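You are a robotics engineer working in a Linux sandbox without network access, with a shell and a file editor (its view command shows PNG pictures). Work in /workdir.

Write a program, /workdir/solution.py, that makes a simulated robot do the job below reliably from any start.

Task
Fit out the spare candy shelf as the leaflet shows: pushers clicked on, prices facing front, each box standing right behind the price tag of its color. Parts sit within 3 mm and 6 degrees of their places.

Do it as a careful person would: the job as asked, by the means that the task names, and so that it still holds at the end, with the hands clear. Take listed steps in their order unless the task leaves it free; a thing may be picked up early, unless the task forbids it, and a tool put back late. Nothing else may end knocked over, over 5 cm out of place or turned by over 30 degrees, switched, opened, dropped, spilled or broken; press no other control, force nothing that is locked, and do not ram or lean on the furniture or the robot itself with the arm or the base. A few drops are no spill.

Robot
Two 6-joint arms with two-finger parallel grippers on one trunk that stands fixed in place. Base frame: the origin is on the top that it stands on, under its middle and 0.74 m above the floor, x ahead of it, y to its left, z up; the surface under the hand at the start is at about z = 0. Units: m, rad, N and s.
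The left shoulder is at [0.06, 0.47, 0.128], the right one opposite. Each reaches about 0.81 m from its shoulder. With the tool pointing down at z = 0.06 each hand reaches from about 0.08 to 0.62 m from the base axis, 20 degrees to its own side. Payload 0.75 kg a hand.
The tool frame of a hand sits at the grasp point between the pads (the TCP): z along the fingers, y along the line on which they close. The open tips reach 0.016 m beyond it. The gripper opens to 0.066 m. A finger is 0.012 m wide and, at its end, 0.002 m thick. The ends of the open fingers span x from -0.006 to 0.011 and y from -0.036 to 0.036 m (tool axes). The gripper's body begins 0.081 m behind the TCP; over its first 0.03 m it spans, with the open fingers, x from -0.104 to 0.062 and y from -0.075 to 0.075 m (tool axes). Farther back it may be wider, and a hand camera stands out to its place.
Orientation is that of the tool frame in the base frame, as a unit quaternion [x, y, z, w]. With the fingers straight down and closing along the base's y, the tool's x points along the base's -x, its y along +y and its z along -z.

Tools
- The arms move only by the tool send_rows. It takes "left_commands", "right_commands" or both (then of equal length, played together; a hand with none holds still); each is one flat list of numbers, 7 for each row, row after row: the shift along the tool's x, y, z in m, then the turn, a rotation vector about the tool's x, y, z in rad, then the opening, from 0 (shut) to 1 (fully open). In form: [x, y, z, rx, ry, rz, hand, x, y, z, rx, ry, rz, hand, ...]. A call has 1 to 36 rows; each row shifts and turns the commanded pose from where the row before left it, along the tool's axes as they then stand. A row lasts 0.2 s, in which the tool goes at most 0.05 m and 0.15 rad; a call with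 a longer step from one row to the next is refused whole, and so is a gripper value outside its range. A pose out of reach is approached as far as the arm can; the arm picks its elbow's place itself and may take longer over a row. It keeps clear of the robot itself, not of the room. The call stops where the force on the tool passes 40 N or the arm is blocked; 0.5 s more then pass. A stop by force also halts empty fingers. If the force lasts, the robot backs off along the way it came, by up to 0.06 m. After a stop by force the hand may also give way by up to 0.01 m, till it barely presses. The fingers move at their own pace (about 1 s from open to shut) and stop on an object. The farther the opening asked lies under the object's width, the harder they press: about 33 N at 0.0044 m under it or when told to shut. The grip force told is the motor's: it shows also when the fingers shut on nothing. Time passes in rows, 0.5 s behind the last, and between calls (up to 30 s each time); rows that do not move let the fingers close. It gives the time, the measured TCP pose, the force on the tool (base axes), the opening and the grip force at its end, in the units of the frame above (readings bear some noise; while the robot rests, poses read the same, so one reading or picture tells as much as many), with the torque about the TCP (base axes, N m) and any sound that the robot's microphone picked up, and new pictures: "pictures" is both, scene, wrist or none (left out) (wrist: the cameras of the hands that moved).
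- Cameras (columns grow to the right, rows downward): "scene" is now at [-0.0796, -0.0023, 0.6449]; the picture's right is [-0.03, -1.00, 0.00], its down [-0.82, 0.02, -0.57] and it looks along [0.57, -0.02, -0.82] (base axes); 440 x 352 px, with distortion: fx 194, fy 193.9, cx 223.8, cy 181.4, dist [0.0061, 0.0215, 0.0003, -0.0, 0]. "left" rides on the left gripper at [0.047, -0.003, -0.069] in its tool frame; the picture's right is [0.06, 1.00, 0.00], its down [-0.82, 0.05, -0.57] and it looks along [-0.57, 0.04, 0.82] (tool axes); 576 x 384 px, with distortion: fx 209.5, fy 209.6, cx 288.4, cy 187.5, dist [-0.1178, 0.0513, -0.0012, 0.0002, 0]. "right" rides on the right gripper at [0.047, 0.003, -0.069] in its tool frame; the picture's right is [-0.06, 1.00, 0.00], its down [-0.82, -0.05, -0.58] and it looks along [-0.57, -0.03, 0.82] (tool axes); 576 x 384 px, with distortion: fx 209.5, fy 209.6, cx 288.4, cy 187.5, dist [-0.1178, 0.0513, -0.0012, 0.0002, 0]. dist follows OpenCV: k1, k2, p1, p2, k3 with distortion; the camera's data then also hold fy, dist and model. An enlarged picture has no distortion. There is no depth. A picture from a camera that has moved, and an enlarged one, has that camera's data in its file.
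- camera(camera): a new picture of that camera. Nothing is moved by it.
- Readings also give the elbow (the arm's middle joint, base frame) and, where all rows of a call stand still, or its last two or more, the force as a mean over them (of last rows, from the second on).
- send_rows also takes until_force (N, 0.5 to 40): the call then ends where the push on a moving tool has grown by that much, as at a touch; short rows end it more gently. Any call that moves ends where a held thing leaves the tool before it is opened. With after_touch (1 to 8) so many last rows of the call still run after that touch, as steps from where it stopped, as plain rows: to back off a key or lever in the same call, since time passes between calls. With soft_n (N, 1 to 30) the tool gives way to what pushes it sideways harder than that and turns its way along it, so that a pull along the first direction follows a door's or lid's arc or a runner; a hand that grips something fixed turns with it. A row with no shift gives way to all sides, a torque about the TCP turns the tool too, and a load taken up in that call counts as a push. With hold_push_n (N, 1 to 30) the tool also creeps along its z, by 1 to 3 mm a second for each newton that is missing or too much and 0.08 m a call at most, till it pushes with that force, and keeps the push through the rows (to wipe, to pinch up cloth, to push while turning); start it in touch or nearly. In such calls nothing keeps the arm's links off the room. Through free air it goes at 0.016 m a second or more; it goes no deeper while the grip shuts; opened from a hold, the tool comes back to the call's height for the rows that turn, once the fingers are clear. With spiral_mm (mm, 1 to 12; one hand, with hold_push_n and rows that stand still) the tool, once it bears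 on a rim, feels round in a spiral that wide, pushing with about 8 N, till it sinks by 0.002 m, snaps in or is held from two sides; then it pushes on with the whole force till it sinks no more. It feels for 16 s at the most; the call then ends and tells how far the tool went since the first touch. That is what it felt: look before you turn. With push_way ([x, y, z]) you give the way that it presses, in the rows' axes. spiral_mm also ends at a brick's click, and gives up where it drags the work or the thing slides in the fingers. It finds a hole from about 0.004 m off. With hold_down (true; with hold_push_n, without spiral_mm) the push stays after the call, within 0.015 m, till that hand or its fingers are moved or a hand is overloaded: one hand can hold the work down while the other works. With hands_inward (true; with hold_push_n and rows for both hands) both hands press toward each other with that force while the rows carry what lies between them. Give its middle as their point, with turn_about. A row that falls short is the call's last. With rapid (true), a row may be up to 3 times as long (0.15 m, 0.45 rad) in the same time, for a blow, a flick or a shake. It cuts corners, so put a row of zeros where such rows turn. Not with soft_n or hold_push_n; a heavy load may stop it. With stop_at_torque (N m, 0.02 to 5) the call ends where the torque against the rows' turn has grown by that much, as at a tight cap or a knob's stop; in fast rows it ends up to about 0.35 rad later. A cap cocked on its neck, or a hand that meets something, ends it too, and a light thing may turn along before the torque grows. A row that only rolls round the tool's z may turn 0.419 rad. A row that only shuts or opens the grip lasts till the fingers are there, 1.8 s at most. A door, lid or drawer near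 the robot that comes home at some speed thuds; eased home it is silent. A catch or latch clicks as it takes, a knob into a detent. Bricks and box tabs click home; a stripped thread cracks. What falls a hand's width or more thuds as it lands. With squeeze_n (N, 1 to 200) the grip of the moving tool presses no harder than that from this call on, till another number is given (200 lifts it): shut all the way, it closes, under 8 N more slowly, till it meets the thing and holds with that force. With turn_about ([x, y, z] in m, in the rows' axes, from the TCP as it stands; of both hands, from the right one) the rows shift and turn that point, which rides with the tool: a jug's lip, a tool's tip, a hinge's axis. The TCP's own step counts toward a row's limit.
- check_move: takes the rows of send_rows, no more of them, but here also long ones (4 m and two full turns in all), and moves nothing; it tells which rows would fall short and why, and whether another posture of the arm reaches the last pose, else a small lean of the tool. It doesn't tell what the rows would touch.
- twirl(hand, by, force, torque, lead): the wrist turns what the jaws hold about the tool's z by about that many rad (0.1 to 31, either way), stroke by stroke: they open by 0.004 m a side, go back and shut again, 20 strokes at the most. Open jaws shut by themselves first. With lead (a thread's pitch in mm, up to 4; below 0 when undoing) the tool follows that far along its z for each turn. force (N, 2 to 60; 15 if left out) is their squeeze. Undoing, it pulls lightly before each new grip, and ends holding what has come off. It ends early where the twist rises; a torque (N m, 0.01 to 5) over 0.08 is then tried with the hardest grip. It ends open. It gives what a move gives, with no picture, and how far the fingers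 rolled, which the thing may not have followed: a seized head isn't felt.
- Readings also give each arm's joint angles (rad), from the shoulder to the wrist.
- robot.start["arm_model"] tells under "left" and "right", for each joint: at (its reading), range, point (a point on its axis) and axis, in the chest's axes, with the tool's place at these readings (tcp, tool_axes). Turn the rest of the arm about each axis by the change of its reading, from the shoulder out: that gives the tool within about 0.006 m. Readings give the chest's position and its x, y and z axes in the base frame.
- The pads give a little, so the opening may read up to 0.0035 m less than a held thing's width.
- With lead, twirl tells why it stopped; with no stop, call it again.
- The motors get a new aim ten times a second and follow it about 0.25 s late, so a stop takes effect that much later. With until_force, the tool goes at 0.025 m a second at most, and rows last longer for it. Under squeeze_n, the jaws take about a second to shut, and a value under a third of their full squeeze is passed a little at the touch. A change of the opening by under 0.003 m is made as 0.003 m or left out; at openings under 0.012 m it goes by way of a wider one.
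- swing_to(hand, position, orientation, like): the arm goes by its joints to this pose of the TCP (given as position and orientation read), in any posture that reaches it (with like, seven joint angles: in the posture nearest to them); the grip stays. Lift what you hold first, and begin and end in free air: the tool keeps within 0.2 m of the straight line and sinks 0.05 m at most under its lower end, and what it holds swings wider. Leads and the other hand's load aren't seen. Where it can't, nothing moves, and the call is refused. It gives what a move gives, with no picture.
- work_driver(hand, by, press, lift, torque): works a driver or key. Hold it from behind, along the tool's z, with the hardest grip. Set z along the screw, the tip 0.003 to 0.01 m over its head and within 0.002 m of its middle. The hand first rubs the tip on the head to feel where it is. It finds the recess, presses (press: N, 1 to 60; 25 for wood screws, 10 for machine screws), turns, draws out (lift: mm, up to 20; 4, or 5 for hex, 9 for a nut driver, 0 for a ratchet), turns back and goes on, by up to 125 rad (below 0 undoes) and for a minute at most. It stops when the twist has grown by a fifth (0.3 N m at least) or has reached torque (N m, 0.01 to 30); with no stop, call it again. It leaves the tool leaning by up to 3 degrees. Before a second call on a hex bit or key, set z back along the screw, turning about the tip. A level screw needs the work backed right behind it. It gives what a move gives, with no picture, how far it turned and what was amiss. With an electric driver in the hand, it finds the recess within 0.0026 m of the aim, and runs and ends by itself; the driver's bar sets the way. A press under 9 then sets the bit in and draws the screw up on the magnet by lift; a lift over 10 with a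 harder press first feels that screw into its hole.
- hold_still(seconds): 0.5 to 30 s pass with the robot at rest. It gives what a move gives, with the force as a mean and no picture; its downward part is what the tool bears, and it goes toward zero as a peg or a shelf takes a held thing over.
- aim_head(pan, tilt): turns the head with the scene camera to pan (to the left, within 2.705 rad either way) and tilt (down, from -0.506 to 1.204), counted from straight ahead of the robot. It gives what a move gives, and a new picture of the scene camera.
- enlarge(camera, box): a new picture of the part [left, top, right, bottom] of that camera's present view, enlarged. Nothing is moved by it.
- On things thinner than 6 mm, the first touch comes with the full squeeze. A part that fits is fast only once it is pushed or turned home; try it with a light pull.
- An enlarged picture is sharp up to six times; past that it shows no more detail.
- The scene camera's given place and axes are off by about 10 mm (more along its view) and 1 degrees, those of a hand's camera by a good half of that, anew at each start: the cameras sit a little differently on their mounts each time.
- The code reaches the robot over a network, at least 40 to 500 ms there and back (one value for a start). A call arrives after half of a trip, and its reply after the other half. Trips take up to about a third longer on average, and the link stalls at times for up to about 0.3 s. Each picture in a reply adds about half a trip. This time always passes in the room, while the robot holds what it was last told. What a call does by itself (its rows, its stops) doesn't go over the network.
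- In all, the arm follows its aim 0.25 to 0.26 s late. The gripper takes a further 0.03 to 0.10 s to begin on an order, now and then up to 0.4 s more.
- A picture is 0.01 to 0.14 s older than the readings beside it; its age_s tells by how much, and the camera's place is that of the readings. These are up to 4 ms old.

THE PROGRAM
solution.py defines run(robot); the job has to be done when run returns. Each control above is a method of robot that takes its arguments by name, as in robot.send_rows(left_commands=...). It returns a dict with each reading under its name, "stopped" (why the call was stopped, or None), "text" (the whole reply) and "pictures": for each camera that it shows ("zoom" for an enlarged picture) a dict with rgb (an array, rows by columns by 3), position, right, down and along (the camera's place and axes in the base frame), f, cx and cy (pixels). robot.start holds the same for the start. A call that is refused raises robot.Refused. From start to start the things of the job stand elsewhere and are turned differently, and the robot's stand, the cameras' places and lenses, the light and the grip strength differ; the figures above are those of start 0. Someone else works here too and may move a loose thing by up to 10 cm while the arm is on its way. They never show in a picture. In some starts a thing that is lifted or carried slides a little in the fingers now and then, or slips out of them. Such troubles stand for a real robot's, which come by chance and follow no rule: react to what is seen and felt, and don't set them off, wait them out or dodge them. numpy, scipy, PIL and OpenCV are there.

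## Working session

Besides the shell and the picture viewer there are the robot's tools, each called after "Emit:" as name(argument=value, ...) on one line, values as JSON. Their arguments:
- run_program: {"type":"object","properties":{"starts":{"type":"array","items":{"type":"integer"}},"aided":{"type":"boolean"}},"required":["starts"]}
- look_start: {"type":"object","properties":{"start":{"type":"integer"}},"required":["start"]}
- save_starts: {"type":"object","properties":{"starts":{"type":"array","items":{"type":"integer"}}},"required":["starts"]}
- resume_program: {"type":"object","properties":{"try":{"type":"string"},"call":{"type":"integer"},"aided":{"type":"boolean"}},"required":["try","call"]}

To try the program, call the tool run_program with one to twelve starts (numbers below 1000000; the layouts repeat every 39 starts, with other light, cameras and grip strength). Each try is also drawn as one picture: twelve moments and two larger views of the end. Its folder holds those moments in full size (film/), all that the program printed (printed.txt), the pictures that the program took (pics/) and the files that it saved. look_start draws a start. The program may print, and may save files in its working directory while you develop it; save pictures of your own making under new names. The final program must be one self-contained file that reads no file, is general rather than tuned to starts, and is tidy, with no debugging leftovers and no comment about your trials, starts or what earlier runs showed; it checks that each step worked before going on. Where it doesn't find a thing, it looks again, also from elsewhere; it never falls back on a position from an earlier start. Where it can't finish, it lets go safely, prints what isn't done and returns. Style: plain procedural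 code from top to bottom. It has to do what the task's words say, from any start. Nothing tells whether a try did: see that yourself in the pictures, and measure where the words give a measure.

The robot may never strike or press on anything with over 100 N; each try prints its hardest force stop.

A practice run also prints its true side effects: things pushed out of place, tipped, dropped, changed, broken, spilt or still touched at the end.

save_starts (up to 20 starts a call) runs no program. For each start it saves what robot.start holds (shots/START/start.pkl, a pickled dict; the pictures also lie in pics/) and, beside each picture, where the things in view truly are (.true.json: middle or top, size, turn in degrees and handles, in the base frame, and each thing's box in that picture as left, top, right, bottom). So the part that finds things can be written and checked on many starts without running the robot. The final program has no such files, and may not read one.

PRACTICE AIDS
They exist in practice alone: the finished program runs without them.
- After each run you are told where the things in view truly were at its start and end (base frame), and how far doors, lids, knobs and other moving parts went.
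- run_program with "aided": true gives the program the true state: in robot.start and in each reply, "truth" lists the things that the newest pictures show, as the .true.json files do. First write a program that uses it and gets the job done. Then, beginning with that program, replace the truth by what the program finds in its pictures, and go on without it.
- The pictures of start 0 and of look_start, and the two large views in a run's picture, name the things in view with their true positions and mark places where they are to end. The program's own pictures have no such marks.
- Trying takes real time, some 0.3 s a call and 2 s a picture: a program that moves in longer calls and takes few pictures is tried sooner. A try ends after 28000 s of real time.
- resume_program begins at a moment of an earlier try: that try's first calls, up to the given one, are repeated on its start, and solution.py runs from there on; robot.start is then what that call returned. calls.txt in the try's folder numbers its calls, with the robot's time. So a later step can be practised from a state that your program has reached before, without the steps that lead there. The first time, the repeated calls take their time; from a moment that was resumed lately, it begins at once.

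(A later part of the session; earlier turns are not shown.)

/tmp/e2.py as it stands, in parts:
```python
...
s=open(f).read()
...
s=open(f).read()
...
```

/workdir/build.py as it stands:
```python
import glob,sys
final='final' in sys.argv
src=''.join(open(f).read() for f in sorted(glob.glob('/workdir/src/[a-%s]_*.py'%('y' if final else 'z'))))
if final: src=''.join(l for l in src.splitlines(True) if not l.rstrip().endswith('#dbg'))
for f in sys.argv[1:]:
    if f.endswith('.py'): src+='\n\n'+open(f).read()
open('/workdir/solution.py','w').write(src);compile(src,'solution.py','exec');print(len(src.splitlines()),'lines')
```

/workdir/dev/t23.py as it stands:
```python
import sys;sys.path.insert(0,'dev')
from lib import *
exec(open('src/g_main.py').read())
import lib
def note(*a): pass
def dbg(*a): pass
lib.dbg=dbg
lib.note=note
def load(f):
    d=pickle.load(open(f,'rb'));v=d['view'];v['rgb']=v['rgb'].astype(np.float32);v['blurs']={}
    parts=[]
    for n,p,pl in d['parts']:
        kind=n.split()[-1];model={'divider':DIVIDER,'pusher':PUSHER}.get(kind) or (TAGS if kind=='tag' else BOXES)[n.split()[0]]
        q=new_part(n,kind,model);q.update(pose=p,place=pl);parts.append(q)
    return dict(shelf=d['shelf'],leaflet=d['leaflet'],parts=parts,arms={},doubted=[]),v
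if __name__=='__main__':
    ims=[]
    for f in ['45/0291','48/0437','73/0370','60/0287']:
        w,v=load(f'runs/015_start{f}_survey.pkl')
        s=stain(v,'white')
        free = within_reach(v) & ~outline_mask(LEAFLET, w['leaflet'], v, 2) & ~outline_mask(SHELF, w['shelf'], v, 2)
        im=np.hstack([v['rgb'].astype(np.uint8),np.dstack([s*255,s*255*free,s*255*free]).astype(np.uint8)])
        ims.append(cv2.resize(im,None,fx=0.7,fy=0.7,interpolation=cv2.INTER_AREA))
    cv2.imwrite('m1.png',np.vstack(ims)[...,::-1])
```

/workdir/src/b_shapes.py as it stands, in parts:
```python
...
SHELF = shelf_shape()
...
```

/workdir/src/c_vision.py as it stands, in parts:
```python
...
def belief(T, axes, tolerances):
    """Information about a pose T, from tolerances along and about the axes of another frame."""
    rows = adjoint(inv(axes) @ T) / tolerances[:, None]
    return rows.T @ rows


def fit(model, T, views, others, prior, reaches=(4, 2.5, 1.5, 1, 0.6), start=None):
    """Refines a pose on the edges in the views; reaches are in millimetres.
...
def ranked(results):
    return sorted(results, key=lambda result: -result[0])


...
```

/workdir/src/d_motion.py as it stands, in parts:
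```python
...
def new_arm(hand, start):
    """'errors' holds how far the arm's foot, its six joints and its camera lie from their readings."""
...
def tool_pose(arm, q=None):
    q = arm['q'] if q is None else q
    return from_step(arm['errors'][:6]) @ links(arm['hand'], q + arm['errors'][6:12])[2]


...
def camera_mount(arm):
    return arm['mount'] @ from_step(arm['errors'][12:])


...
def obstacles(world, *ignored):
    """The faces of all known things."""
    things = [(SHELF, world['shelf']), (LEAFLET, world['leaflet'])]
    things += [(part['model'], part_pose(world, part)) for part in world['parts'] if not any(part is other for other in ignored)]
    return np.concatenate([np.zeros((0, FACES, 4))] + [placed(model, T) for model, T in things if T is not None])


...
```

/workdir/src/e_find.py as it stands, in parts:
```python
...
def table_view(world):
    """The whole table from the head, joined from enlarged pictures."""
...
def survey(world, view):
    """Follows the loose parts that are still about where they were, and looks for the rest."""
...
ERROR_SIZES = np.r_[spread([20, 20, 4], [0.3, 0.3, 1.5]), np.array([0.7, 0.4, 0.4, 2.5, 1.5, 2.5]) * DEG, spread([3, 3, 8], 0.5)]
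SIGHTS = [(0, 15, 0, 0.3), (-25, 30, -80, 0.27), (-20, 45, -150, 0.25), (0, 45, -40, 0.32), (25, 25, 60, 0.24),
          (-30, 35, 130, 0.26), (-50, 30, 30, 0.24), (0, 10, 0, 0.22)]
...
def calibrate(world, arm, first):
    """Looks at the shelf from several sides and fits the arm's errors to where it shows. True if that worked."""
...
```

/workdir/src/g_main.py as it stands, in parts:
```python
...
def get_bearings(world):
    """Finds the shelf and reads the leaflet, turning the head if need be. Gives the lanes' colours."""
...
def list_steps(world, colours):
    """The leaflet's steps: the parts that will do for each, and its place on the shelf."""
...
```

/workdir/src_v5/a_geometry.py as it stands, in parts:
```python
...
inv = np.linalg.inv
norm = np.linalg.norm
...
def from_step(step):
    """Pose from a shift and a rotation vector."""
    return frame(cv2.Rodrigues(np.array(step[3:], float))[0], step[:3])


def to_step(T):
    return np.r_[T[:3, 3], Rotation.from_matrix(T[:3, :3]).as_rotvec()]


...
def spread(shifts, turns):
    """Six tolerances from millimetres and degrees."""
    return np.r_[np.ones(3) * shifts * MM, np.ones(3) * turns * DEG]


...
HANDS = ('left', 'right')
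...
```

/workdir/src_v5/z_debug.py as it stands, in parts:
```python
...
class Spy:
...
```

View /workdir/m1.png

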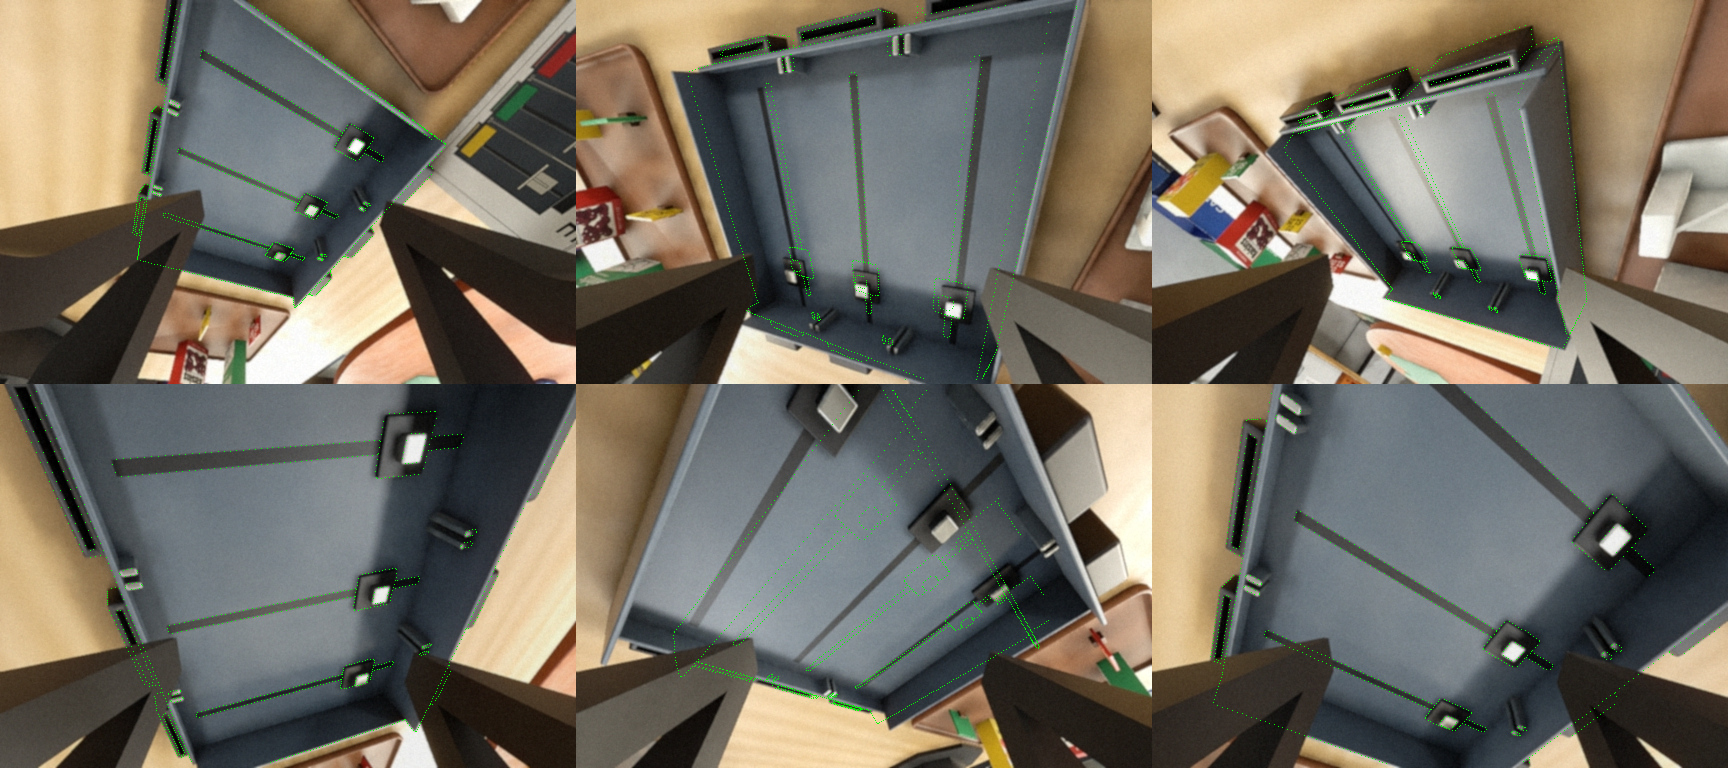

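```bash
cd /workdir && cat src/d_motion.py; sed -n 1,107p src/a_geometry.py; cat runs/023_start136/pics/028_zoom.json
```

```text
# ---------------------------------------------------------------- driving the arms

PLAY = np.array([5, 10, 7.5, 2, 1.8, 4.5]) * 0.001
STIFFNESS = np.array([50, 240, 200, 33, 100, 10])
PARKED = np.array([0, -0.75, 2.2, 0, 1.6, 0])
MAST = np.array([(-0.25 * min(z, 0.25), 0, z, 0.055) for z in np.arange(0, 0.7, 0.05)])
FEET = np.array([(*SHOULDER[hand][:2], z, radius) for hand in HANDS for z, radius in ((-0.02, 0.11), (0.07, 0.075))])
SENSES = np.array(list(itertools.product((-1, 0, 1), repeat=6)))


def jacobian(hand, q, point=np.eye(4)):
    """How a frame that rides on the tool moves along and about its own axes, for each joint."""
    T = links(hand, q + np.r_[np.zeros((1, 6)), np.eye(6) * 1e-5])[2] @ point
    D = inv(T[0]) @ T[1:]
    return np.c_[D[:, :3, 3], D[:, 2, 1], D[:, 0, 2], D[:, 1, 0]].T / 1e-5


def note_readings(arm, reply):
    """Merges the arm's pose and joint readings into one set of joint angles."""
    hand, mirror = arm['hand'], -SIDE[arm['hand']]
    q = angles(hand, frame(Rotation.from_quat(reply[hand + '_orientation']).as_matrix(), reply[hand + '_position']))
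    read = np.array(reply[hand + '_joint angles'])[[0, 1, 3, 4, 5, 6]] * [mirror, 1, 1, mirror, 1, mirror] + JOINT_ZERO
    rows = jacobian(hand, q) * 0.0008 / spread(0.07, 0.07)[:, None]
    arm['q'] = q + np.linalg.solve(rows.T @ rows + np.eye(6), (read - q + np.pi) % (2 * np.pi) - np.pi)
    arm['width'] = reply[hand + '_grip_width']


def new_arm(hand, start):
    """'errors' holds how far the arm's foot, its six joints and its camera lie from their readings."""
    arm = dict(hand=hand, errors=np.zeros(18), lead=np.zeros(6), opening=OPENING, part=None)
    note_readings(arm, start)
    arm['aim'] = arm['q']
    arm['mount'] = inv(links(hand, arm['q'])[2]) @ camera_place(start['pictures'][hand])
    return arm


def tool_pose(arm, q=None):
    q = arm['q'] if q is None else q
    return from_step(arm['errors'][:6]) @ links(arm['hand'], q + arm['errors'][6:12])[2]


def joints_for(arm, T):
    return angles(arm['hand'], inv(from_step(arm['errors'][:6])) @ T) - arm['errors'][6:12]


def camera_mount(arm):
    return arm['mount'] @ from_step(arm['errors'][12:])


def holder(world, part):
    return next((arm for arm in world['arms'].values() if arm['part'] is part), None)


def part_pose(world, part):
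    arm = holder(world, part)
    return tool_pose(arm) @ arm['grip'] if arm else part['pose']


def row_lengths(hand, path):
    """The steps of a path of joint angles, in rows of an easy speed."""
    T = links(hand, path)[2]
    steps = inv(T[:-1]) @ T[1:]
    return np.maximum(norm(steps[:, :3, 3], axis=1) / 0.036, Rotation.from_matrix(steps[:, :3, :3]).magnitude() / 0.12)


def between(path, places):
    return np.stack([np.interp(places, np.arange(len(path)), joint) for joint in np.transpose(path)], -1)


def command(world, arm, aims, **options):
    """Sends the rows that take the arm's aim through these joint angles. Raises RuntimeError if anything goes amiss."""
    hand = arm['hand']
    aims = np.r_[[arm['aim']], aims]
    pieces = np.ceil(row_lengths(hand, aims) / 1.15 + 1e-6).astype(int)
    T = links(hand, between(aims, np.r_[0, np.cumsum(np.repeat(1 / pieces, pieces))]))[2]
    rows = np.array([[*to_step(step), arm['opening'] / OPENING] for step in inv(T[:-1]) @ T[1:]])
    for first in range(0, len(rows), 36):
        try:
            reply = world['robot'].send_rows(**{hand + '_commands': rows[first:first + 36].ravel().tolist()}, **options)
        except world['robot'].Refused as refusal:
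            raise RuntimeError(f'a move of the {hand} arm was refused: {refusal}')
        world['heard'] += str(reply.get('heard', ''))
        arm['aim'] = angles(hand, T[min(first + 36, len(rows))])
        trouble = reply['stopped'] or next((key for key in reply if 'reach' in key), None)
        if trouble:
            note_readings(arm, reply)
            arm['aim'], arm['lead'] = arm['q'], np.zeros(6)
        for each in world['arms'].values():
            note_readings(each, reply)
            if each['part'] and each['width'] < 0.8 * each['held'] - 0.0006:
                trouble = f"the {each['part']['name']} slipped out"
                each['part'].update(pose=None, fallen=True)
                each['part'] = None
        if trouble:
            raise RuntimeError(f'the {hand} arm stopped: {trouble}')
    arm['aim'] = aims[-1]
    return reply


def drive(world, arm, path, pace=1.0):
    """Leads the joints along a path, each ahead of it by its play."""
    fine = between(path, np.linspace(0, len(path) - 1, 121))
    run = np.r_[0, np.cumsum(row_lengths(arm['hand'], fine) + 1e-9)]
    count = int(np.ceil(run[-1] / pace))
    knots = np.r_[0, 0.35, 1:count, count - 0.35, count] / count if count > 1 else np.array([0, 1.0])
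    path = between(fine, np.interp(knots * run[-1], run, np.arange(121)))
    leads = [arm['lead']]
    for step in np.diff(path, axis=0):
        leads.append(np.where(abs(step) > 5e-4, np.sign(step) * PLAY, leads[-1]))
    reply = command(world, arm, np.r_[path + [leads[1], *leads[1:]], [path[-1] + leads[-1]] * 2])
    arm['lead'], arm['aim'] = leads[-1], arm['q'] + leads[-1]
    return reply


def straight(arm, start, goal):
    """Joint angles along a straight line between two tool poses."""
    step = to_step(inv(start) @ goal)
    return joints_for(arm, np.array([start @ from_step(step * share) for share in np.linspace(0, 1, 13)]))


def slide(world, arm, goal, pace=0.5):
    path = straight(arm, tool_pose(arm), goal)
    if joint_room(path).min() < -0.1 or abs(np.diff(path, axis=0)).max() > 0.5:
        raise RuntimeError(f"the {arm['hand']} arm can't reach along its way")
    drive(world, arm, path, pace)


def glide(world, arm, point, goal, tolerances):
    """Brings a frame on the tool toward a goal nearby, by shifting the aim: small turns of it would come in jerks.

    Each joint follows only once its aim leads it by its play, so all ways in which they may move or rest are tried.
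    """
    hand, before, lead = arm['hand'], arm['q'], arm['lead']
    miss = to_step(inv(tool_pose(arm) @ point) @ goal) / tolerances
    miss = (miss - np.clip(miss, -0.4, 0.4)) * [1, 1, 1, 0, 0, 0]
    effect = jacobian(hand, before + arm['errors'][6:12], point) / tolerances[:, None]
    rates = inv(jacobian(hand, arm['aim']))[:, :3]
    low, high = np.minimum(lead, -PLAY), np.maximum(lead, PLAY)
    rows = np.swapaxes((effect * abs(SENSES)[:, None]) @ rates, 1, 2)
    wanted = miss - (abs(SENSES) * (lead - np.where(SENSES > 0, high, low))) @ effect.T
    pushes = np.linalg.solve(rows @ np.swapaxes(rows, 1, 2) + np.eye(3) / 0.015 ** 2, rows @ wanted[..., None])[..., 0]
    wound = lead + pushes @ rates.T
    steps = wound - np.clip(wound, low, high)
    doubt = 0.08 * PLAY * (steps * lead < 0) * norm(effect, axis=0)
    best = (((miss - steps @ effect.T) ** 2).sum(1) + (doubt ** 2).sum(1) + (norm(pushes, axis=1) / 0.015) ** 2).argmin()
    shares = [*np.linspace(0, 1, 2 + int(norm(pushes[best]) / 0.008))[1:], 1, 1, 1]
    reply = command(world, arm, angles(hand, links(hand, arm['aim'])[2] @ np.array([shift(*pushes[best] * k) for k in shares])))
    went = arm['q'] - before
    arm['lead'] = np.where(abs(went) > 0.0012, np.sign(went) * PLAY, np.clip(wound[best] - went, -2 * PLAY, 2 * PLAY))
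    return reply


def missed(arm, point, goal, tolerances):
    """How many of its tolerances a frame on the tool is off a goal, along and about the goal's axes."""
    return abs(to_step(inv(goal) @ tool_pose(arm) @ point)) / tolerances


def settle(world, arm, point, goal, tolerances):
    for _ in range(7):
        if missed(arm, point, goal, tolerances)[:3].max() < 1:
            return
        if norm(glide(world, arm, point, goal, tolerances)[arm['hand'] + '_mean force']) > 24:
            relax(world, arm)
            raise RuntimeError(f"something is in the way of the {arm['hand']} hand")


def line_up(world, arm, point, goal, tolerances, way):
    """Comes to a goal along the vector way, again and again till the turn is right as well."""
    aimed = goal
    for _ in range(5):
        slide(world, arm, shift(*-way) @ aimed @ inv(point), 0.3)
        slide(world, arm, shift(*-way / 3) @ aimed @ inv(point), 0.2)
        glide(world, arm, point, goal, tolerances)
        if missed(arm, point, goal, tolerances)[3:].max() < 1:
            break
        aimed = aimed @ from_step(to_step(inv(tool_pose(arm) @ point) @ goal) * [0, 0, 0, 0.7, 0.7, 0.7])
    settle(world, arm, point, goal, tolerances)


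def set_grip(world, arm, opening, **options):
    arm['opening'] = opening
    command(world, arm, [arm['aim']] * 2, **options)


def relax(world, arm):
    """Takes the aim back to where the arm is, so that it pushes no more."""
    arm['lead'] = np.zeros(6)
    command(world, arm, [arm['q']] * 2)


# ---------------------------------------------------------------- keeping clear

def placed(model, T):
    return model['planes'] @ inv(T)


def obstacles(world, *ignored):
    """The faces of all known things."""
    things = [(SHELF, world['shelf']), (LEAFLET, world['leaflet'])]
    things += [(part['model'], part_pose(world, part)) for part in world['parts'] if not any(part is other for other in ignored)]
    return np.concatenate([np.zeros((0, FACES, 4))] + [placed(model, T) for model, T in things if T is not None])


def robot_balls(arm, q=None, width=None):
    q = arm['q'] if q is None else q
    links_balls = moved(from_step(arm['errors'][:6]), arm_balls(arm['hand'], q + arm['errors'][6:12]))
    return np.concatenate([moved(tool_pose(arm, q), hand_balls(arm['width'] if width is None else width)), links_balls], -2)


def gap_to(planes, balls, floor=0.0):
    """Least gap between each set of balls and the table or the things with these faces."""
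    near = np.concatenate([plane_distance(planes, balls[i:i + 60, :, :3]) for i in range(0, len(balls), 60)])
    return (np.minimum(near, balls[..., 2] - floor) - balls[..., 3]).min(1)


def gap_to_robot(world, arm, balls, with_other=True):
    other = robot_balls(world['arms'][OTHER[arm['hand']]]) if with_other else MAST
    hand = balls[:, :FINGER_BALLS + len(PALM)]
    return np.minimum(ball_gap(balls[:, ::2], np.r_[MAST, other[::2]]), ball_gap(hand[:, ::2], FEET))


def clearance(world, arm, path, with_other=True):
    """How far the arm, with what it holds, stays from everything else at each of these joint angles."""
    balls = robot_balls(arm, path)
    if arm['part']:
        points = arm['part']['model']['points'][::4]
        balls = np.concatenate([balls, moved(tool_pose(arm, path) @ arm['grip'], np.c_[points, 0 * points[:, 0]])], 1)
    return np.minimum(gap_to(obstacles(world, arm['part']), balls, RIM), gap_to_robot(world, arm, balls, with_other))


def route(world, arm, goal):
    """A path of joint angles to the goal that keeps clear, by way of one higher place if need be."""
    start = arm['q']
    ends = tool_pose(arm, np.array([start, goal]))[:, :3, 3]
    ends_gap = clearance(world, arm, np.array([start, goal]))
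    chance = np.random.default_rng(0)
    middles = start + (goal - start) * chance.uniform(0.05, 0.95, (150, 1))
    middles += chance.normal(0, [0.3, 0.25, 0.3, 0.4, 0.3, 0.3], (150, 6)) * chance.uniform(0.2, 1.5, (150, 1))
    middles = np.r_[[(start + goal) / 2], np.clip(middles - [0, 0.15, 0, 0, 0, 0], JOINT_LOW + 0.05, JOINT_HIGH - 0.05)]
    for middle in sorted(middles, key=lambda q: norm(q - start) + norm(goal - q)):
        for count in (11, 61):
            path = between([start, middle, goal], np.linspace(0, 2, count))
            away = norm(tool_pose(arm, path)[:, None, :3, 3] - ends, axis=2)
            if (clearance(world, arm, path) < np.minimum((ends_gap + 0.1 * away).min(1) - 0.003, 0.025)).any():
                break
        else:
            return [start, middle, goal]
    return None


def travel(world, arm, goal):
    """Moves through free air to the joint angles goal; the other arm makes room if it is in the way."""
    other = world['arms'][OTHER[arm['hand']]]
    blocked = not other['part'] and ball_gap(robot_balls(arm, goal), robot_balls(other)) < 0.03
    path = None if blocked else route(world, arm, goal)
    if path is None and not other['part'] and norm(other['q'] - PARKED) > 0.2:
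        way_out = route(world, other, PARKED)
        if way_out:
            drive(world, other, way_out)
        path = route(world, arm, goal)
    if path is None:
        raise RuntimeError(f"no free way for the {arm['hand']} arm")
    drive(world, arm, path, 0.7 if arm['part'] else 1.0)


def park(world):
    for arm in world['arms'].values():
        if not arm['part'] and norm(arm['q'] - PARKED) > 0.2:
            travel(world, arm, PARKED)
"""Fits out the spare candy shelf: dividers, pushers, price tags and boxes, in the leaflet's order.

Poses are 4 x 4 matrices in a world frame that lies on the table, close to the robot's base frame.
"""
import itertools

import cv2
import numpy as np
from scipy.optimize import least_squares
from scipy.spatial import ConvexHull
from scipy.spatial.transform import Rotation

MM = 0.001
DEG = np.pi / 180
X, Y, Z = np.eye(3)
inv = np.linalg.inv
norm = np.linalg.norm


# ---------------------------------------------------------------- poses

def shift(x=0.0, y=0.0, z=0.0):
    T = np.eye(4)
    T[:3, 3] = x, y, z
    return T


def turn(axis, angle):
    """Turn about the axis 0, 1 or 2; many angles give many poses."""
    i, j = (axis + 1) % 3, (axis + 2) % 3
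    T = np.tile(np.eye(4), np.shape(angle) + (1, 1))
    T[..., i, i] = T[..., j, j] = np.cos(angle)
    T[..., j, i] = np.sin(angle)
    T[..., i, j] = -np.sin(angle)
    return T


def frame(rotation, position=(0, 0, 0)):
    T = shift(*position)
    T[:3, :3] = rotation
    return T


def from_step(step):
    """Pose from a shift and a rotation vector."""
    return frame(cv2.Rodrigues(np.array(step[3:], float))[0], step[:3])


def to_step(T):
    return np.r_[T[:3, 3], Rotation.from_matrix(T[:3, :3]).as_rotvec()]


def apply(T, points):
    return np.asarray(points) @ np.swapaxes(T[..., :3, :3], -1, -2) + T[..., None, :3, 3]


def unit(v):
    return v / np.maximum(norm(v, axis=-1, keepdims=True), 1e-12)


def spread(shifts, turns):
    """Six tolerances from millimetres and degrees."""
    return np.r_[np.ones(3) * shifts * MM, np.ones(3) * turns * DEG]


def adjoint(T):
    """Carries a small step from the frame T to the frame that T is given in."""
    R = T[:3, :3]
    return np.block([[R, np.cross(T[:3, 3], R.T).T], [np.zeros((3, 3)), R]])


# ---------------------------------------------------------------- arm kinematics

HANDS = ('left', 'right')
OTHER = {'left': 'right', 'right': 'left'}
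SIDE = {'left': 1, 'right': -1}
SHOULDER = {hand: np.array([0.06, 0.47 * SIDE[hand], 0.128]) for hand in HANDS}
UPPER_ARM, FOREARM, TOOL = 0.30594, 0.3, 0.1998
JOINT_LOW = np.array([-2.9, -1.55, 0.3, -2.95, 0.25, -2.95])
JOINT_HIGH = np.array([2.9, 1.38, 2.8, 2.95, 2.14, 2.95])
JOINT_ZERO = np.array([0, 0.1957, -0.1957, 0, -0.0005, 0])
DOWN = turn(1, np.pi)
OPENING = 0.066


def links(hand, q):
    """Frames of the elbow, the wrist and the tool at the joint angles q."""
    q = np.moveaxis(q, -1, 0)
    elbow = shift(*SHOULDER[hand]) @ turn(2, q[0]) @ turn(1, q[1]) @ shift(z=UPPER_ARM)
    wrist = elbow @ turn(1, q[2]) @ shift(z=FOREARM)
    return elbow, wrist, wrist @ turn(2, q[3]) @ turn(1, q[4]) @ turn(2, q[5]) @ shift(z=TOOL)


def angles(hand, T):
    """Joint angles of a tool pose. Out of reach, the elbow comes out straight."""
    w = np.moveaxis(T[..., :3, 3] - T[..., :3, 2] * TOOL - SHOULDER[hand], -1, 0)
    bend = np.arccos(np.clip(((w * w).sum(0) - UPPER_ARM ** 2 - FOREARM ** 2) / (2 * UPPER_ARM * FOREARM), -1, 1))
    waist = np.arctan2(w[1], w[0])
    lean = np.arctan2(np.hypot(w[0], w[1]), w[2]) - np.arctan2(FOREARM * np.sin(bend), UPPER_ARM + FOREARM * np.cos(bend))
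    M = turn(1, -lean - bend) @ turn(2, -waist) @ T
    return np.stack([waist, lean, bend, np.arctan2(M[..., 1, 2], M[..., 0, 2]), np.arccos(np.clip(M[..., 2, 2], -1, 1)),
                     np.arctan2(M[..., 2, 1], -M[..., 2, 0])], -1)


def joint_room(q):
    """Distance to the nearest joint limit."""
    return np.minimum(q - JOINT_LOW, JOINT_HIGH - q).min(-1)
{"position": [0.132, 0.165, 0.187], "right": [0.3445, 0.7328, -0.5867], "down": [0.5358, 0.3597, 0.7639], "along": [0.7708, -0.5776, -0.2688], "f": 316.6, "cx": 288.8, "cy": 332.6, "age_s": 0.044}
```

```bash
cd /workdir && cp -r src src_v6 && cat > dev/cal2.py <<'E'
def run(robot):
    robot = Spy(robot)
    world = dict(robot=robot, arms={hand: new_arm(hand, robot.start) for hand in HANDS}, shelf=None, leaflet=None, parts=[], doubted=[],
                 heard='', chance=np.random.default_rng(0), troubles=(RuntimeError, ValueError, robot.Refused))
    steps = list_steps(world, get_bearings(world))
    survey(world, table_view(world))
    SIGHTS.extend([(20, 40, -120, 0.25), (-60, 45, -100, 0.22), (10, 35, 150, 0.22), (30, 45, 10, 0.26), (-40, 15, 90, 0.28), (40, 30, -60, 0.22)])
    global sight_shelf
    old = sight_shelf; out = []
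    def spy(world, arm, wide):
        views = []
        global enlarged
        oe = enlarged
        def e2(*a):
            v = oe(*a); views.append(v); return v
        enlarged = e2
        r = old(world, arm, wide)
        enlarged = oe
        v = views[0]
        out.append(dict(arm={k: x for k, x in arm.items()}, shelf=world['shelf'], seen=r, others=obstacles(world)[len(SHELF['planes']):], view=dict(rgb=v['rgb'].astype(np.uint8), f=v['f'], centre=v['centre'], T=v['T'], balls=v['balls'])))
        return r
    sight_shelf = spy
    for arm in world['arms'].values():
        calibrate(world, arm, 0)
    pickle.dump(out, open('sights.pkl', 'wb'))
E
python3 build.py dev/cal2.py
```

```text
1974 lines
```

Emit:
run_program(starts=[136,129,131,143,134,141])

```text
start 136: the program ran to its end; ended at 173 s after 69 calls; force stops 0; side effects: none; picture: runs/024_start136/film.png
truly, at the start (base frame, m): lane divider middle [0.31, 0.317, 0.033], turned -100.0 degrees; lane divider middle [0.301, 0.263, 0.033], turned -100.0 degrees; red price tag middle [0.409, -0.295, 0.023], turned -90.0 degrees; raisin box middle [0.328, -0.422, 0.05], turned -36.0 degrees; green price tag middle [0.233, -0.294, 0.023], turned -90.0 degrees; mint box middle [0.408, -0.4, 0.05], turned -90.0 degrees; yellow price tag middle [0.321, -0.294, 0.023], turned -90.0 degrees; fruit chew box middle [0.232, -0.399, 0.05], turned -90.0 degrees; lane pusher middle [0.199, 0.199, 0.036], turned -100.0 degrees; lane pusher middle [0.292, 0.169, 0.022], turned 180.0 degrees; lane pusher middle [0.372, 0.17, 0.036], turned -100.0 degrees; divider tray middle [0.297, 0.238, 0.009], turned -100.0 degrees; spare candy shelf middle [0.32, -0.033, 0.03], turned -91.0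 degrees; candy shelf leaflet middle [0.559, 0.263, 0.133], turned -91.0 degrees; candy tray middle [0.321, -0.349, 0.007], turned -90.0 degrees
truly, at the end (base frame, m): lane divider middle [0.31, 0.317, 0.033], turned -100.0 degrees; lane divider middle [0.301, 0.263, 0.033], turned -100.0 degrees; red price tag middle [0.409, -0.295, 0.023], turned -90.0 degrees; raisin box middle [0.328, -0.422, 0.05], turned -36.0 degrees; green price tag middle [0.233, -0.294, 0.023], turned -90.0 degrees; mint box middle [0.408, -0.4, 0.05], turned -90.0 degrees; yellow price tag middle [0.321, -0.294, 0.023], turned -90.0 degrees; fruit chew box middle [0.232, -0.399, 0.05], turned -90.0 degrees; lane pusher middle [0.199, 0.199, 0.036], turned -100.0 degrees; lane pusher middle [0.292, 0.169, 0.022], turned 180.0 degrees; lane pusher middle [0.372, 0.17, 0.036], turned -100.0 degrees; candy tray middle [0.321, -0.349, 0.007], turned -90.0 degrees; divider tray middle [0.297, 0.238, 0.009], turned -100.0 degrees

start 129: the program ran to its end; ended at 220 s after 73 calls; force stops 0; side effects: none; picture: runs/024_start129/film.png
truly, at the start (base frame, m): lane divider middle [0.161, 0.335, 0.033], turned -75.0 degrees; lane divider middle [0.176, 0.282, 0.033], turned -75.0 degrees; red price tag middle [0.412, -0.233, 0.023], turned -79.0 degrees; raisin box middle [0.33, -0.351, 0.05], turned 159.0 degrees; green price tag middle [0.239, -0.268, 0.023], turned -79.0 degrees; mint box middle [0.432, -0.336, 0.05], turned -79.0 degrees; yellow price tag middle [0.325, -0.25, 0.023], turned -79.0 degrees; fruit chew box middle [0.26, -0.371, 0.05], turned -79.0 degrees; lane pusher middle [0.11, 0.181, 0.036], turned -75.0 degrees; lane pusher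 middle [0.188, 0.188, 0.022], turned 91.0 degrees; lane pusher middle [0.272, 0.207, 0.022], turned 19.0 degrees; candy shelf leaflet middle [0.441, 0.291, 0.133], turned -81.0 degrees; candy tray middle [0.336, -0.304, 0.007], turned -79.0 degrees; spare candy shelf middle [0.259, -0.043, 0.03], turned -81.0 degrees; divider tray middle [0.182, 0.258, 0.009], turned -75.0 degrees
truly, at the end (base frame, m): lane divider middle [0.161, 0.335, 0.033], turned -75.0 degrees; lane divider middle [0.176, 0.282, 0.033], turned -75.0 degrees; red price tag middle [0.412, -0.233, 0.023], turned -79.0 degrees; raisin box middle [0.33, -0.351, 0.05], turned 159.0 degrees; green price tag middle [0.239, -0.268, 0.023], turned -79.0 degrees; mint box middle [0.432, -0.336, 0.05], turned -79.0 degrees; yellow price tag middle [0.325, -0.25, 0.023], turned -79.0 degrees; fruit chew box middle [0.26, -0.371, 0.05], turned -79.0 degrees; lane pusher middle [0.11, 0.181, 0.036], turned -75.0 degrees; lane pusher middle [0.188, 0.188, 0.022], turned 91.0 degrees; lane pusher middle [0.272, 0.207, 0.022], turned 19.0 degrees; divider tray middle [0.182, 0.258, 0.009], turned -75.0 degrees; candy tray middle [0.336, -0.304, 0.007], turned -79.0 degrees; candy shelf leaflet middle [0.441, 0.291, 0.133], turned -81.0 degrees

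start 131: the program ran to its end; ended at 177 s after 68 calls; force stops 0; side effects: none; picture: runs/024_start131/film.png
truly, at the start (base frame, m): lane divider middle [0.384, 0.316, 0.033], turned -98.0 degrees; lane divider middle [0.376, 0.262, 0.033], turned -98.0 degrees; red price tag middle [0.486, -0.334, 0.023], turned -106.0 degrees; raisin box middle [0.363, -0.421, 0.05], turned 84.0 degrees; green price tag middle [0.317, -0.287, 0.023], turned -106.0 degrees; mint box middle [0.477, -0.424, 0.05], turned 125.0 degrees; yellow price tag middle [0.402, -0.31, 0.023], turned -106.0 degrees; fruit chew box middle [0.288, -0.388, 0.05], turned -106.0 degrees; lane pusher middle [0.272, 0.2, 0.022], turned 52.0 degrees; lane pusher middle [0.353, 0.169, 0.022], turned -15.0 degrees; lane pusher middle [0.451, 0.171, 0.036], turned -98.0 degrees; spare candy shelf middle [0.375, -0.06, 0.03], turned -95.0 degrees; divider tray middle [0.373, 0.237, 0.009], turned -98.0 degrees; candy tray middle [0.387, -0.363, 0.007], turned -106.0 degrees; candy shelf leaflet middle [0.63, 0.207, 0.133], turned -95.0 degrees
truly, at the end (base frame, m): lane divider middle [0.384, 0.316, 0.033], turned -98.0 degrees; lane divider middle [0.376, 0.262, 0.033], turned -98.0 degrees; red price tag middle [0.486, -0.334, 0.023], turned -106.0 degrees; raisin box middle [0.363, -0.421, 0.05], turned 84.0 degrees; green price tag middle [0.317, -0.287, 0.023], turned -106.0 degrees; mint box middle [0.477, -0.424, 0.05], turned 125.0 degrees; yellow price tag middle [0.402, -0.31, 0.023], turned -106.0 degrees; fruit chew box middle [0.288, -0.388, 0.05], turned -106.0 degrees; lane pusher middle [0.272, 0.2, 0.022], turned 52.0 degrees; lane pusher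 middle [0.353, 0.169, 0.022], turned -15.0 degrees; lane pusher middle [0.451, 0.171, 0.036], turned -98.0 degrees; candy tray middle [0.387, -0.363, 0.007], turned -106.0 degrees; divider tray middle [0.373, 0.237, 0.009], turned -98.0 degrees

start 143: the program ran to its end; ended at 209 s after 71 calls; force stops 0; side effects: none; picture: runs/024_start143/film.png
truly, at the start (base frame, m): lane divider middle [0.273, 0.373, 0.033], turned -79.0 degrees; lane divider middle [0.284, 0.319, 0.033], turned -79.0 degrees; red price tag middle [0.5, -0.23, 0.023], turned -94.0 degrees; raisin box middle [0.406, -0.329, 0.05], turned -94.0 degrees; green price tag middle [0.325, -0.219, 0.023], turned -94.0 degrees; mint box middle [0.494, -0.335, 0.05], turned -94.0 degrees; yellow price tag middle [0.412, -0.225, 0.023], turned -94.0 degrees; fruit chew box middle [0.332, -0.344, 0.05], turned 113.0 degrees; lane pusher middle [0.211, 0.223, 0.036], turned -79.0 degrees; lane pusher middle [0.296, 0.264, 0.022], turned -4.0 degrees; lane pusher middle [0.384, 0.257, 0.036], turned -79.0 degrees; spare candy shelf middle [0.368, -0.004, 0.03], turned -81.0 degrees; divider tray middle [0.289, 0.294, 0.009], turned -79.0 degrees; candy tray middle [0.409, -0.279, 0.007], turned -94.0 degrees; candy shelf leaflet middle [0.552, 0.32, 0.133], turned -81.0 degrees
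truly, at the end (base frame, m): lane divider middle [0.273, 0.373, 0.033], turned -79.0 degrees; lane divider middle [0.284, 0.319, 0.033], turned -79.0 degrees; red price tag middle [0.5, -0.23, 0.023], turned -94.0 degrees; raisin box middle [0.406, -0.329, 0.05], turned -94.0 degrees; green price tag middle [0.325, -0.219, 0.023], turned -94.0 degrees; mint box middle [0.494, -0.335, 0.05], turned -94.0 degrees; yellow price tag middle [0.412, -0.225, 0.023], turned -94.0 degrees; fruit chew box middle [0.332, -0.344, 0.05], turned 113.0 degrees; lane pusher middle [0.211, 0.223, 0.036], turned -79.0 degrees; lane pusher middle [0.296, 0.264, 0.022], turned -4.0 degrees; lane pusher middle [0.384, 0.257, 0.036], turned -79.0 degrees; divider tray middle [0.289, 0.294, 0.009], turned -79.0 degrees; candy tray middle [0.409, -0.279, 0.007], turned -94.0 degrees; candy shelf leaflet middle [0.552, 0.32, 0.133], turned -81.0 degrees

start 134: the program ran to its end; ended at 190 s after 73 calls; force stops 0; side effects: none; picture: runs/024_start134/film.png
truly, at the start (base frame, m): lane divider middle [0.386, 0.26, 0.033], turned -90.0 degrees; lane divider middle [0.386, 0.205, 0.033], turned -90.0 degrees; red price tag middle [0.424, -0.331, 0.023], turned -81.0 degrees; raisin box middle [0.353, -0.449, 0.05], turned -81.0 degrees; green price tag middle [0.25, -0.359, 0.023], turned -81.0 degrees; mint box middle [0.44, -0.435, 0.05], turned -81.0 degrees; yellow price tag middle [0.337, -0.345, 0.023], turned -81.0 degrees; fruit chew box middle [0.266, -0.462, 0.05], turned -81.0 degrees; lane pusher middle [0.288, 0.149, 0.022], turned -21.0 degrees; lane pusher middle [0.376, 0.148, 0.022], turned -127.0 degrees; lane pusher middle [0.472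, 0.125, 0.036], turned -90.0 degrees; spare candy shelf middle [0.374, -0.107, 0.03], turned -97.0 degrees; divider tray middle [0.386, 0.18, 0.009], turned -90.0 degrees; candy tray middle [0.345, -0.399, 0.007], turned -81.0 degrees; candy shelf leaflet middle [0.645, 0.161, 0.133], turned -97.0 degrees
truly, at the end (base frame, m): lane divider middle [0.386, 0.26, 0.033], turned -90.0 degrees; lane divider middle [0.386, 0.205, 0.033], turned -90.0 degrees; red price tag middle [0.424, -0.331, 0.023], turned -81.0 degrees; raisin box middle [0.353, -0.449, 0.05], turned -81.0 degrees; green price tag middle [0.25, -0.359, 0.023], turned -81.0 degrees; mint box middle [0.44, -0.435, 0.05], turned -81.0 degrees; yellow price tag middle [0.337, -0.345, 0.023], turned -81.0 degrees; fruit chew box middle [0.266, -0.462, 0.05], turned -81.0 degrees; lane pusher middle [0.288, 0.149, 0.022], turned -21.0 degrees; lane pusher middle [0.376, 0.148, 0.022], turned -127.0 degrees; lane pusher middle [0.472, 0.125, 0.036], turned -90.0 degrees; candy tray middle [0.345, -0.399, 0.007], turned -81.0 degrees; divider tray middle [0.386, 0.18, 0.009], turned -90.0 degrees

start 141: the program ran to its end; ended at 198 s after 75 calls; force stops 0; side effects: none; picture: runs/024_start141/film.png
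truly, at the start (base frame, m): lane divider middle [0.249, 0.346, 0.033], turned -81.0 degrees; lane divider middle [0.258, 0.292, 0.033], turned -81.0 degrees; red price tag middle [0.488, -0.204, 0.023], turned -66.0 degrees; raisin box middle [0.438, -0.32, 0.05], turned 97.0 degrees; green price tag middle [0.327, -0.276, 0.023], turned -66.0 degrees; mint box middle [0.506, -0.285, 0.05], turned 89.0 degrees; yellow price tag middle [0.407, -0.24, 0.023], turned -66.0 degrees; fruit chew box middle [0.37, -0.372, 0.05], turned -66.0 degrees; lane pusher middle [0.182, 0.198, 0.036], turned -81.0 degrees; lane pusher middle [0.269, 0.213, 0.036], turned -81.0 degrees; lane pusher middle [0.356, 0.227, 0.036], turned -81.0 degrees; spare candy shelf middle [0.349, -0.005, 0.03], turned -76.0 degrees; divider tray middle [0.262, 0.267, 0.009], turned -81.0 degrees; candy tray middle [0.43, -0.29, 0.007], turned -66.0 degrees; candy shelf leaflet middle [0.507, 0.342, 0.133], turned -76.0 degrees
truly, at the end (base frame, m): lane divider middle [0.249, 0.346, 0.033], turned -81.0 degrees; lane divider middle [0.258, 0.292, 0.033], turned -81.0 degrees; red price tag middle [0.488, -0.204, 0.023], turned -66.0 degrees; raisin box middle [0.438, -0.32, 0.05], turned 97.0 degrees; green price tag middle [0.327, -0.276, 0.023], turned -66.0 degrees; mint box middle [0.506, -0.285, 0.05], turned 89.0 degrees; yellow price tag middle [0.407, -0.24, 0.023], turned -66.0 degrees; fruit chew box middle [0.37, -0.372, 0.05], turned -66.0 degrees; lane pusher middle [0.182, 0.198, 0.036], turned -81.0 degrees; lane pusher middle [0.269, 0.213, 0.036], turned -81.0 degrees; lane pusher middle [0.356, 0.227, 0.036], turned -81.0 degrees; divider tray middle [0.262, 0.267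, 0.009], turned -81.0 degrees; candy tray middle [0.43, -0.29, 0.007], turned -66.0 degrees; candy shelf leaflet middle [0.507, 0.342, 0.133], turned -76.0 degrees
```

```bash
cd /workdir && python3 build.py && grep -h "sight\|calib" runs/024_start136/log.txt; cat > dev/t63.py <<'E'
from t25 import *
rng=np.random.default_rng(0)
for f in sorted(glob.glob('runs/024*/sights.pkl')):
    D=pickle.load(open(f,'rb'))
    for hand in HANDS:
        S=[d for d in D if d['arm']['hand']==hand and d['seen']];arm=S[-1]['arm'];shelf=S[0]['shelf']
        sights=[(d['arm']['q'],*d['seen']) for d in S]
        def cal(s):return least_squares(sights_misfit,arm['errors'],x_scale=ERROR_SIZES,method='lm',args=(arm,shelf,s))
        def err(x,s):
            t=dict(arm,errors=x);return norm(to_step(inv(tool_pose(t,s[0])@camera_mount(t)@s[1])@shelf)[:3])*1000
        r=cal(sights)
        sh=[]
        for d in S:
            v=dict(d['view'],blurs={});v['rgb']=v['rgb'].astype(np.float32);T0=v['T']@d['seen'][0]
            s0=fit(SHELF,T0,[v],d['others'],belief(T0,T0,spread(20,5)),(1,.6))[1]
            b=ranked([fit(SHELF,T0,[v],d['others'],belief(T0,T0,spread(20,5)),(4,3,2,1.5,1,.6),T0@from_step(rng.normal(size=6)*spread(3,.7)))[1::-1] for k in range(10)])[0]
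            sh.append('%.2f'%s0+('>%.2f(%.1f)'%(b[0],norm(b[1][:3,3]-T0[:3,3])*1000) if b[0]>s0+0.015 else ''))
        print(f[5:17],hand,'rms %.2f'%np.sqrt(np.mean(r.fun**2)),'loo',np.round([err(cal(sights[:i]+sights[i+1:]).x,sights[i]) for i in range(len(S))],1),'first6',np.round([err(cal(sights[:6]).x,s) for s in sights[6:]],1),'first8',np.round([err(cal(sights[:8]).x,s) for s in sights[8:]],1),'\n    ',' '.join(sh),flush=True)
E
python3 dev/t63.py
```

```text
1947 lines
   sight 0.83 [-14.4 -16.3  14.1  -6.2   2.8   3.8]
   sight 0.85 [-1.  -1.8  0.8 -0.4 -0.9  0.5]
   sight 0.67 [ 3.6 -1.2  2.7 -0.5 -0.3  0.1]
   sight 0.84 [ 0.3  0.9 -0.2  0.  -0.1 -0.2]
   sight 0.80 [ 2.1  2.  -1.7 -0.1 -0.5  0.2]
   sight 0.84 [-0.2 -0.6  0.4 -0.   0.  -0.2]
   sight 0.85 [ 0.7 -0.3  1.3 -0.2 -0.3  0. ]
   sight 0.72 [-2.3  0.3 -2.   0.2  0.6 -0.4]
   sight 0.79 [ 0.5 -1.1  0.   0.1 -0.1 -0. ]
   sight 0.75 [-0.8 -0.3 -0.3 -0.   0.3 -0.3]
calibrated 9 10 2.475683202693708 [ 4.5 -6.8  0.7] 90.8
   sight 0.82 [22.3 -6.7 -9.7 -2.7 -5.3  3.5]
   sight 0.88 [-5.5  5.8  0.8 -0.1  0.5  0. ]
   sight 0.90 [-0.4 -1.2 -0.8 -0.6  0.1 -0.2]
   sight 0.81 [ 0.6 -0.6 -0.3  0.1  0.1  0.1]
   sight 0.89 [-0.3  0.8  0.2 -0.  -0.2 -0.1]
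   sight 0.80 [ 1.5 -0.6 -0.9 -0.1 -0.1 -0.1]
   sight 0.85 [-0.2 -0.4 -0.3 -0.  -0.  -0.1]
   sight 0.88 [-0.2  0.2  0.   0.1 -0.   0.1]
   sight 0.89 [ 0.2  0.5  0.  -0.  -0.1  0.1]
   sight 0.83 [-0.7  0.7 -0.2  0.   0.1  0.1]
   sight 0.83 [-0.1 -0.2 -0.4  0.1 -0.2  0.1]
   sight 0.78 [-0.3  0.4 -0.   0.1 -0.1  0.1]
calibrated 12 12 1.6516273019435304 [ 9.7 -5.7  6. ] 172.7
024_start129 left rms 0.78 loo [0.2 0.4 0.2 0.3 0.1 0.2 0.2 0.3 0.2 0.2 0.2] first6 [0.1 0.3 0.2 0.2 0.3] first8 [0.2 0.2 0.2] 
     0.81 0.85 0.90 0.83 0.86 0.83 0.86 0.87 0.82 0.84 0.81
024_start129 right rms 2.41 loo [0.5 0.3 0.6 2.7 0.7 0.3 0.5 0.6 0.8 1.2 0.5 0.2] first6 [1.  0.9 1.1 2.3 1.  1.4] first8 [1.1 1.9 0.7 1.2] 
     0.83 0.88 0.91 0.80 0.88 0.81 0.84 0.88 0.85 0.81 0.83 0.80
024_start131 left rms 1.88 loo [0.3 0.7 0.7 1.5 0.2 0.7 1.2 0.5 1.2 0.3] first6 [1.4 0.6 1.3 0.7] first8 [1.7 1. ] 
     0.88 0.87 0.92 0.81 0.88 0.82 0.90 0.89 0.79 0.78
024_start131 right rms 0.99 loo [0.6 0.3 0.2 0.2 0.5 0.3 0.3 0.3 0.5 0.3 0.4 0.2] first6 [0.4 0.4 0.5 0.1 0.3 0.4] first8 [0.5 0.1 0.2 0.4] 
     0.85 0.89 0.91 0.84 0.90 0.83 0.86 0.89 0.87 0.83 0.82 0.78
024_start134 left rms 1.52 loo [0.1 0.4 0.5 1.2 0.7 1.2 0.4 0.5 1.  0.4] first6 [0.9 0.6 1.4 1. ] first8 [1.2 0.7] 
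     0.87 0.88 0.90 0.79 0.88 0.80 0.83 0.86 0.77 0.80
024_start134 right rms 0.92 loo [0.2 0.1 0.3 0.8 0.4 0.3 0.2 0.3 0.1 0.3 0.5 0.2 0.1] first6 [0.2 0.3 0.4 0.4 0.6 0.4 0.2] first8 [0.3 0.4 0.6 0.4 0.2] 
     0.83 0.88 0.90 0.82 0.88 0.80 0.85 0.89 0.81 0.87 0.82 0.83 0.81
024_start136 left rms 2.87 loo [0.5 1.2 3.1 0.5 1.7 0.4 1.1 2.2 0.5 0.4] first6 [1.5 3.  1.8 1.4] first8 [0.6 0.5] 
     0.83 0.85 0.67 0.84 0.80 0.84 0.85 0.72 0.79 0.75
024_start136 right rms 1.65 loo [0.3 0.3 0.5 1.7 0.3 0.3 0.5 0.2 0.5 0.7 0.5 0.5] first6 [0.5 0.3 0.5 1.4 0.7 1.1] first8 [0.6 1.1 0.5 0.9] 
     0.82 0.88 0.90 0.81 0.89 0.80 0.85 0.88 0.89 0.83 0.83 0.78
024_start141 left rms 0.86 loo [0.3 0.2 0.4 0.5 0.2 0.3 0.3 0.1 0.3 0.4 0.2 0.5] first6 [0.5 0.2 0.2 0.6 0.3 0.7] first8 [0.2 0.5 0.2 0.4] 
     0.83 0.88 0.91 0.79 0.87 0.82 0.84 0.88 0.86 0.79 0.85 0.78
024_start141 right rms 1.09 loo [0.4 0.2 0.2 0.9 0.4 0.4 0.3 0.3 0.5 0.5 0.6 0.5] first6 [0.5 0.5 0.4 0.9 0.9 0.8] first8 [0.4 0.7 0.7 0.6] 
     0.82 0.83 0.86 0.77 0.84 0.81 0.82 0.86 0.79 0.68 0.82 0.77
024_start143 left rms 1.12 loo [0.1 0.2 0.4 1.1 0.1 0.6 0.4 0.4 0.6 0.5 0.3] first6 [0.4 0.8 0.8 0.7 0.8] first8 [0.8 0.6 0.5] 
     0.85 0.88 0.91 0.71 0.88 0.87 0.88 0.86 0.73 0.85 0.80
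024_start143 right rms 1.28 loo [0.6 0.5 0.2 1.1 0.3 0.3 0.4 0.3 0.4 0.4 0.5 0.4] first6 [0.6 0.3 0.6 0.8 0.7 0.7] first8 [0.5 0.7 0.6 0.7] 
     0.84 0.84 0.89 0.82 0.87 0.85 0.85 0.88 0.85 0.73 0.83 0.78
```

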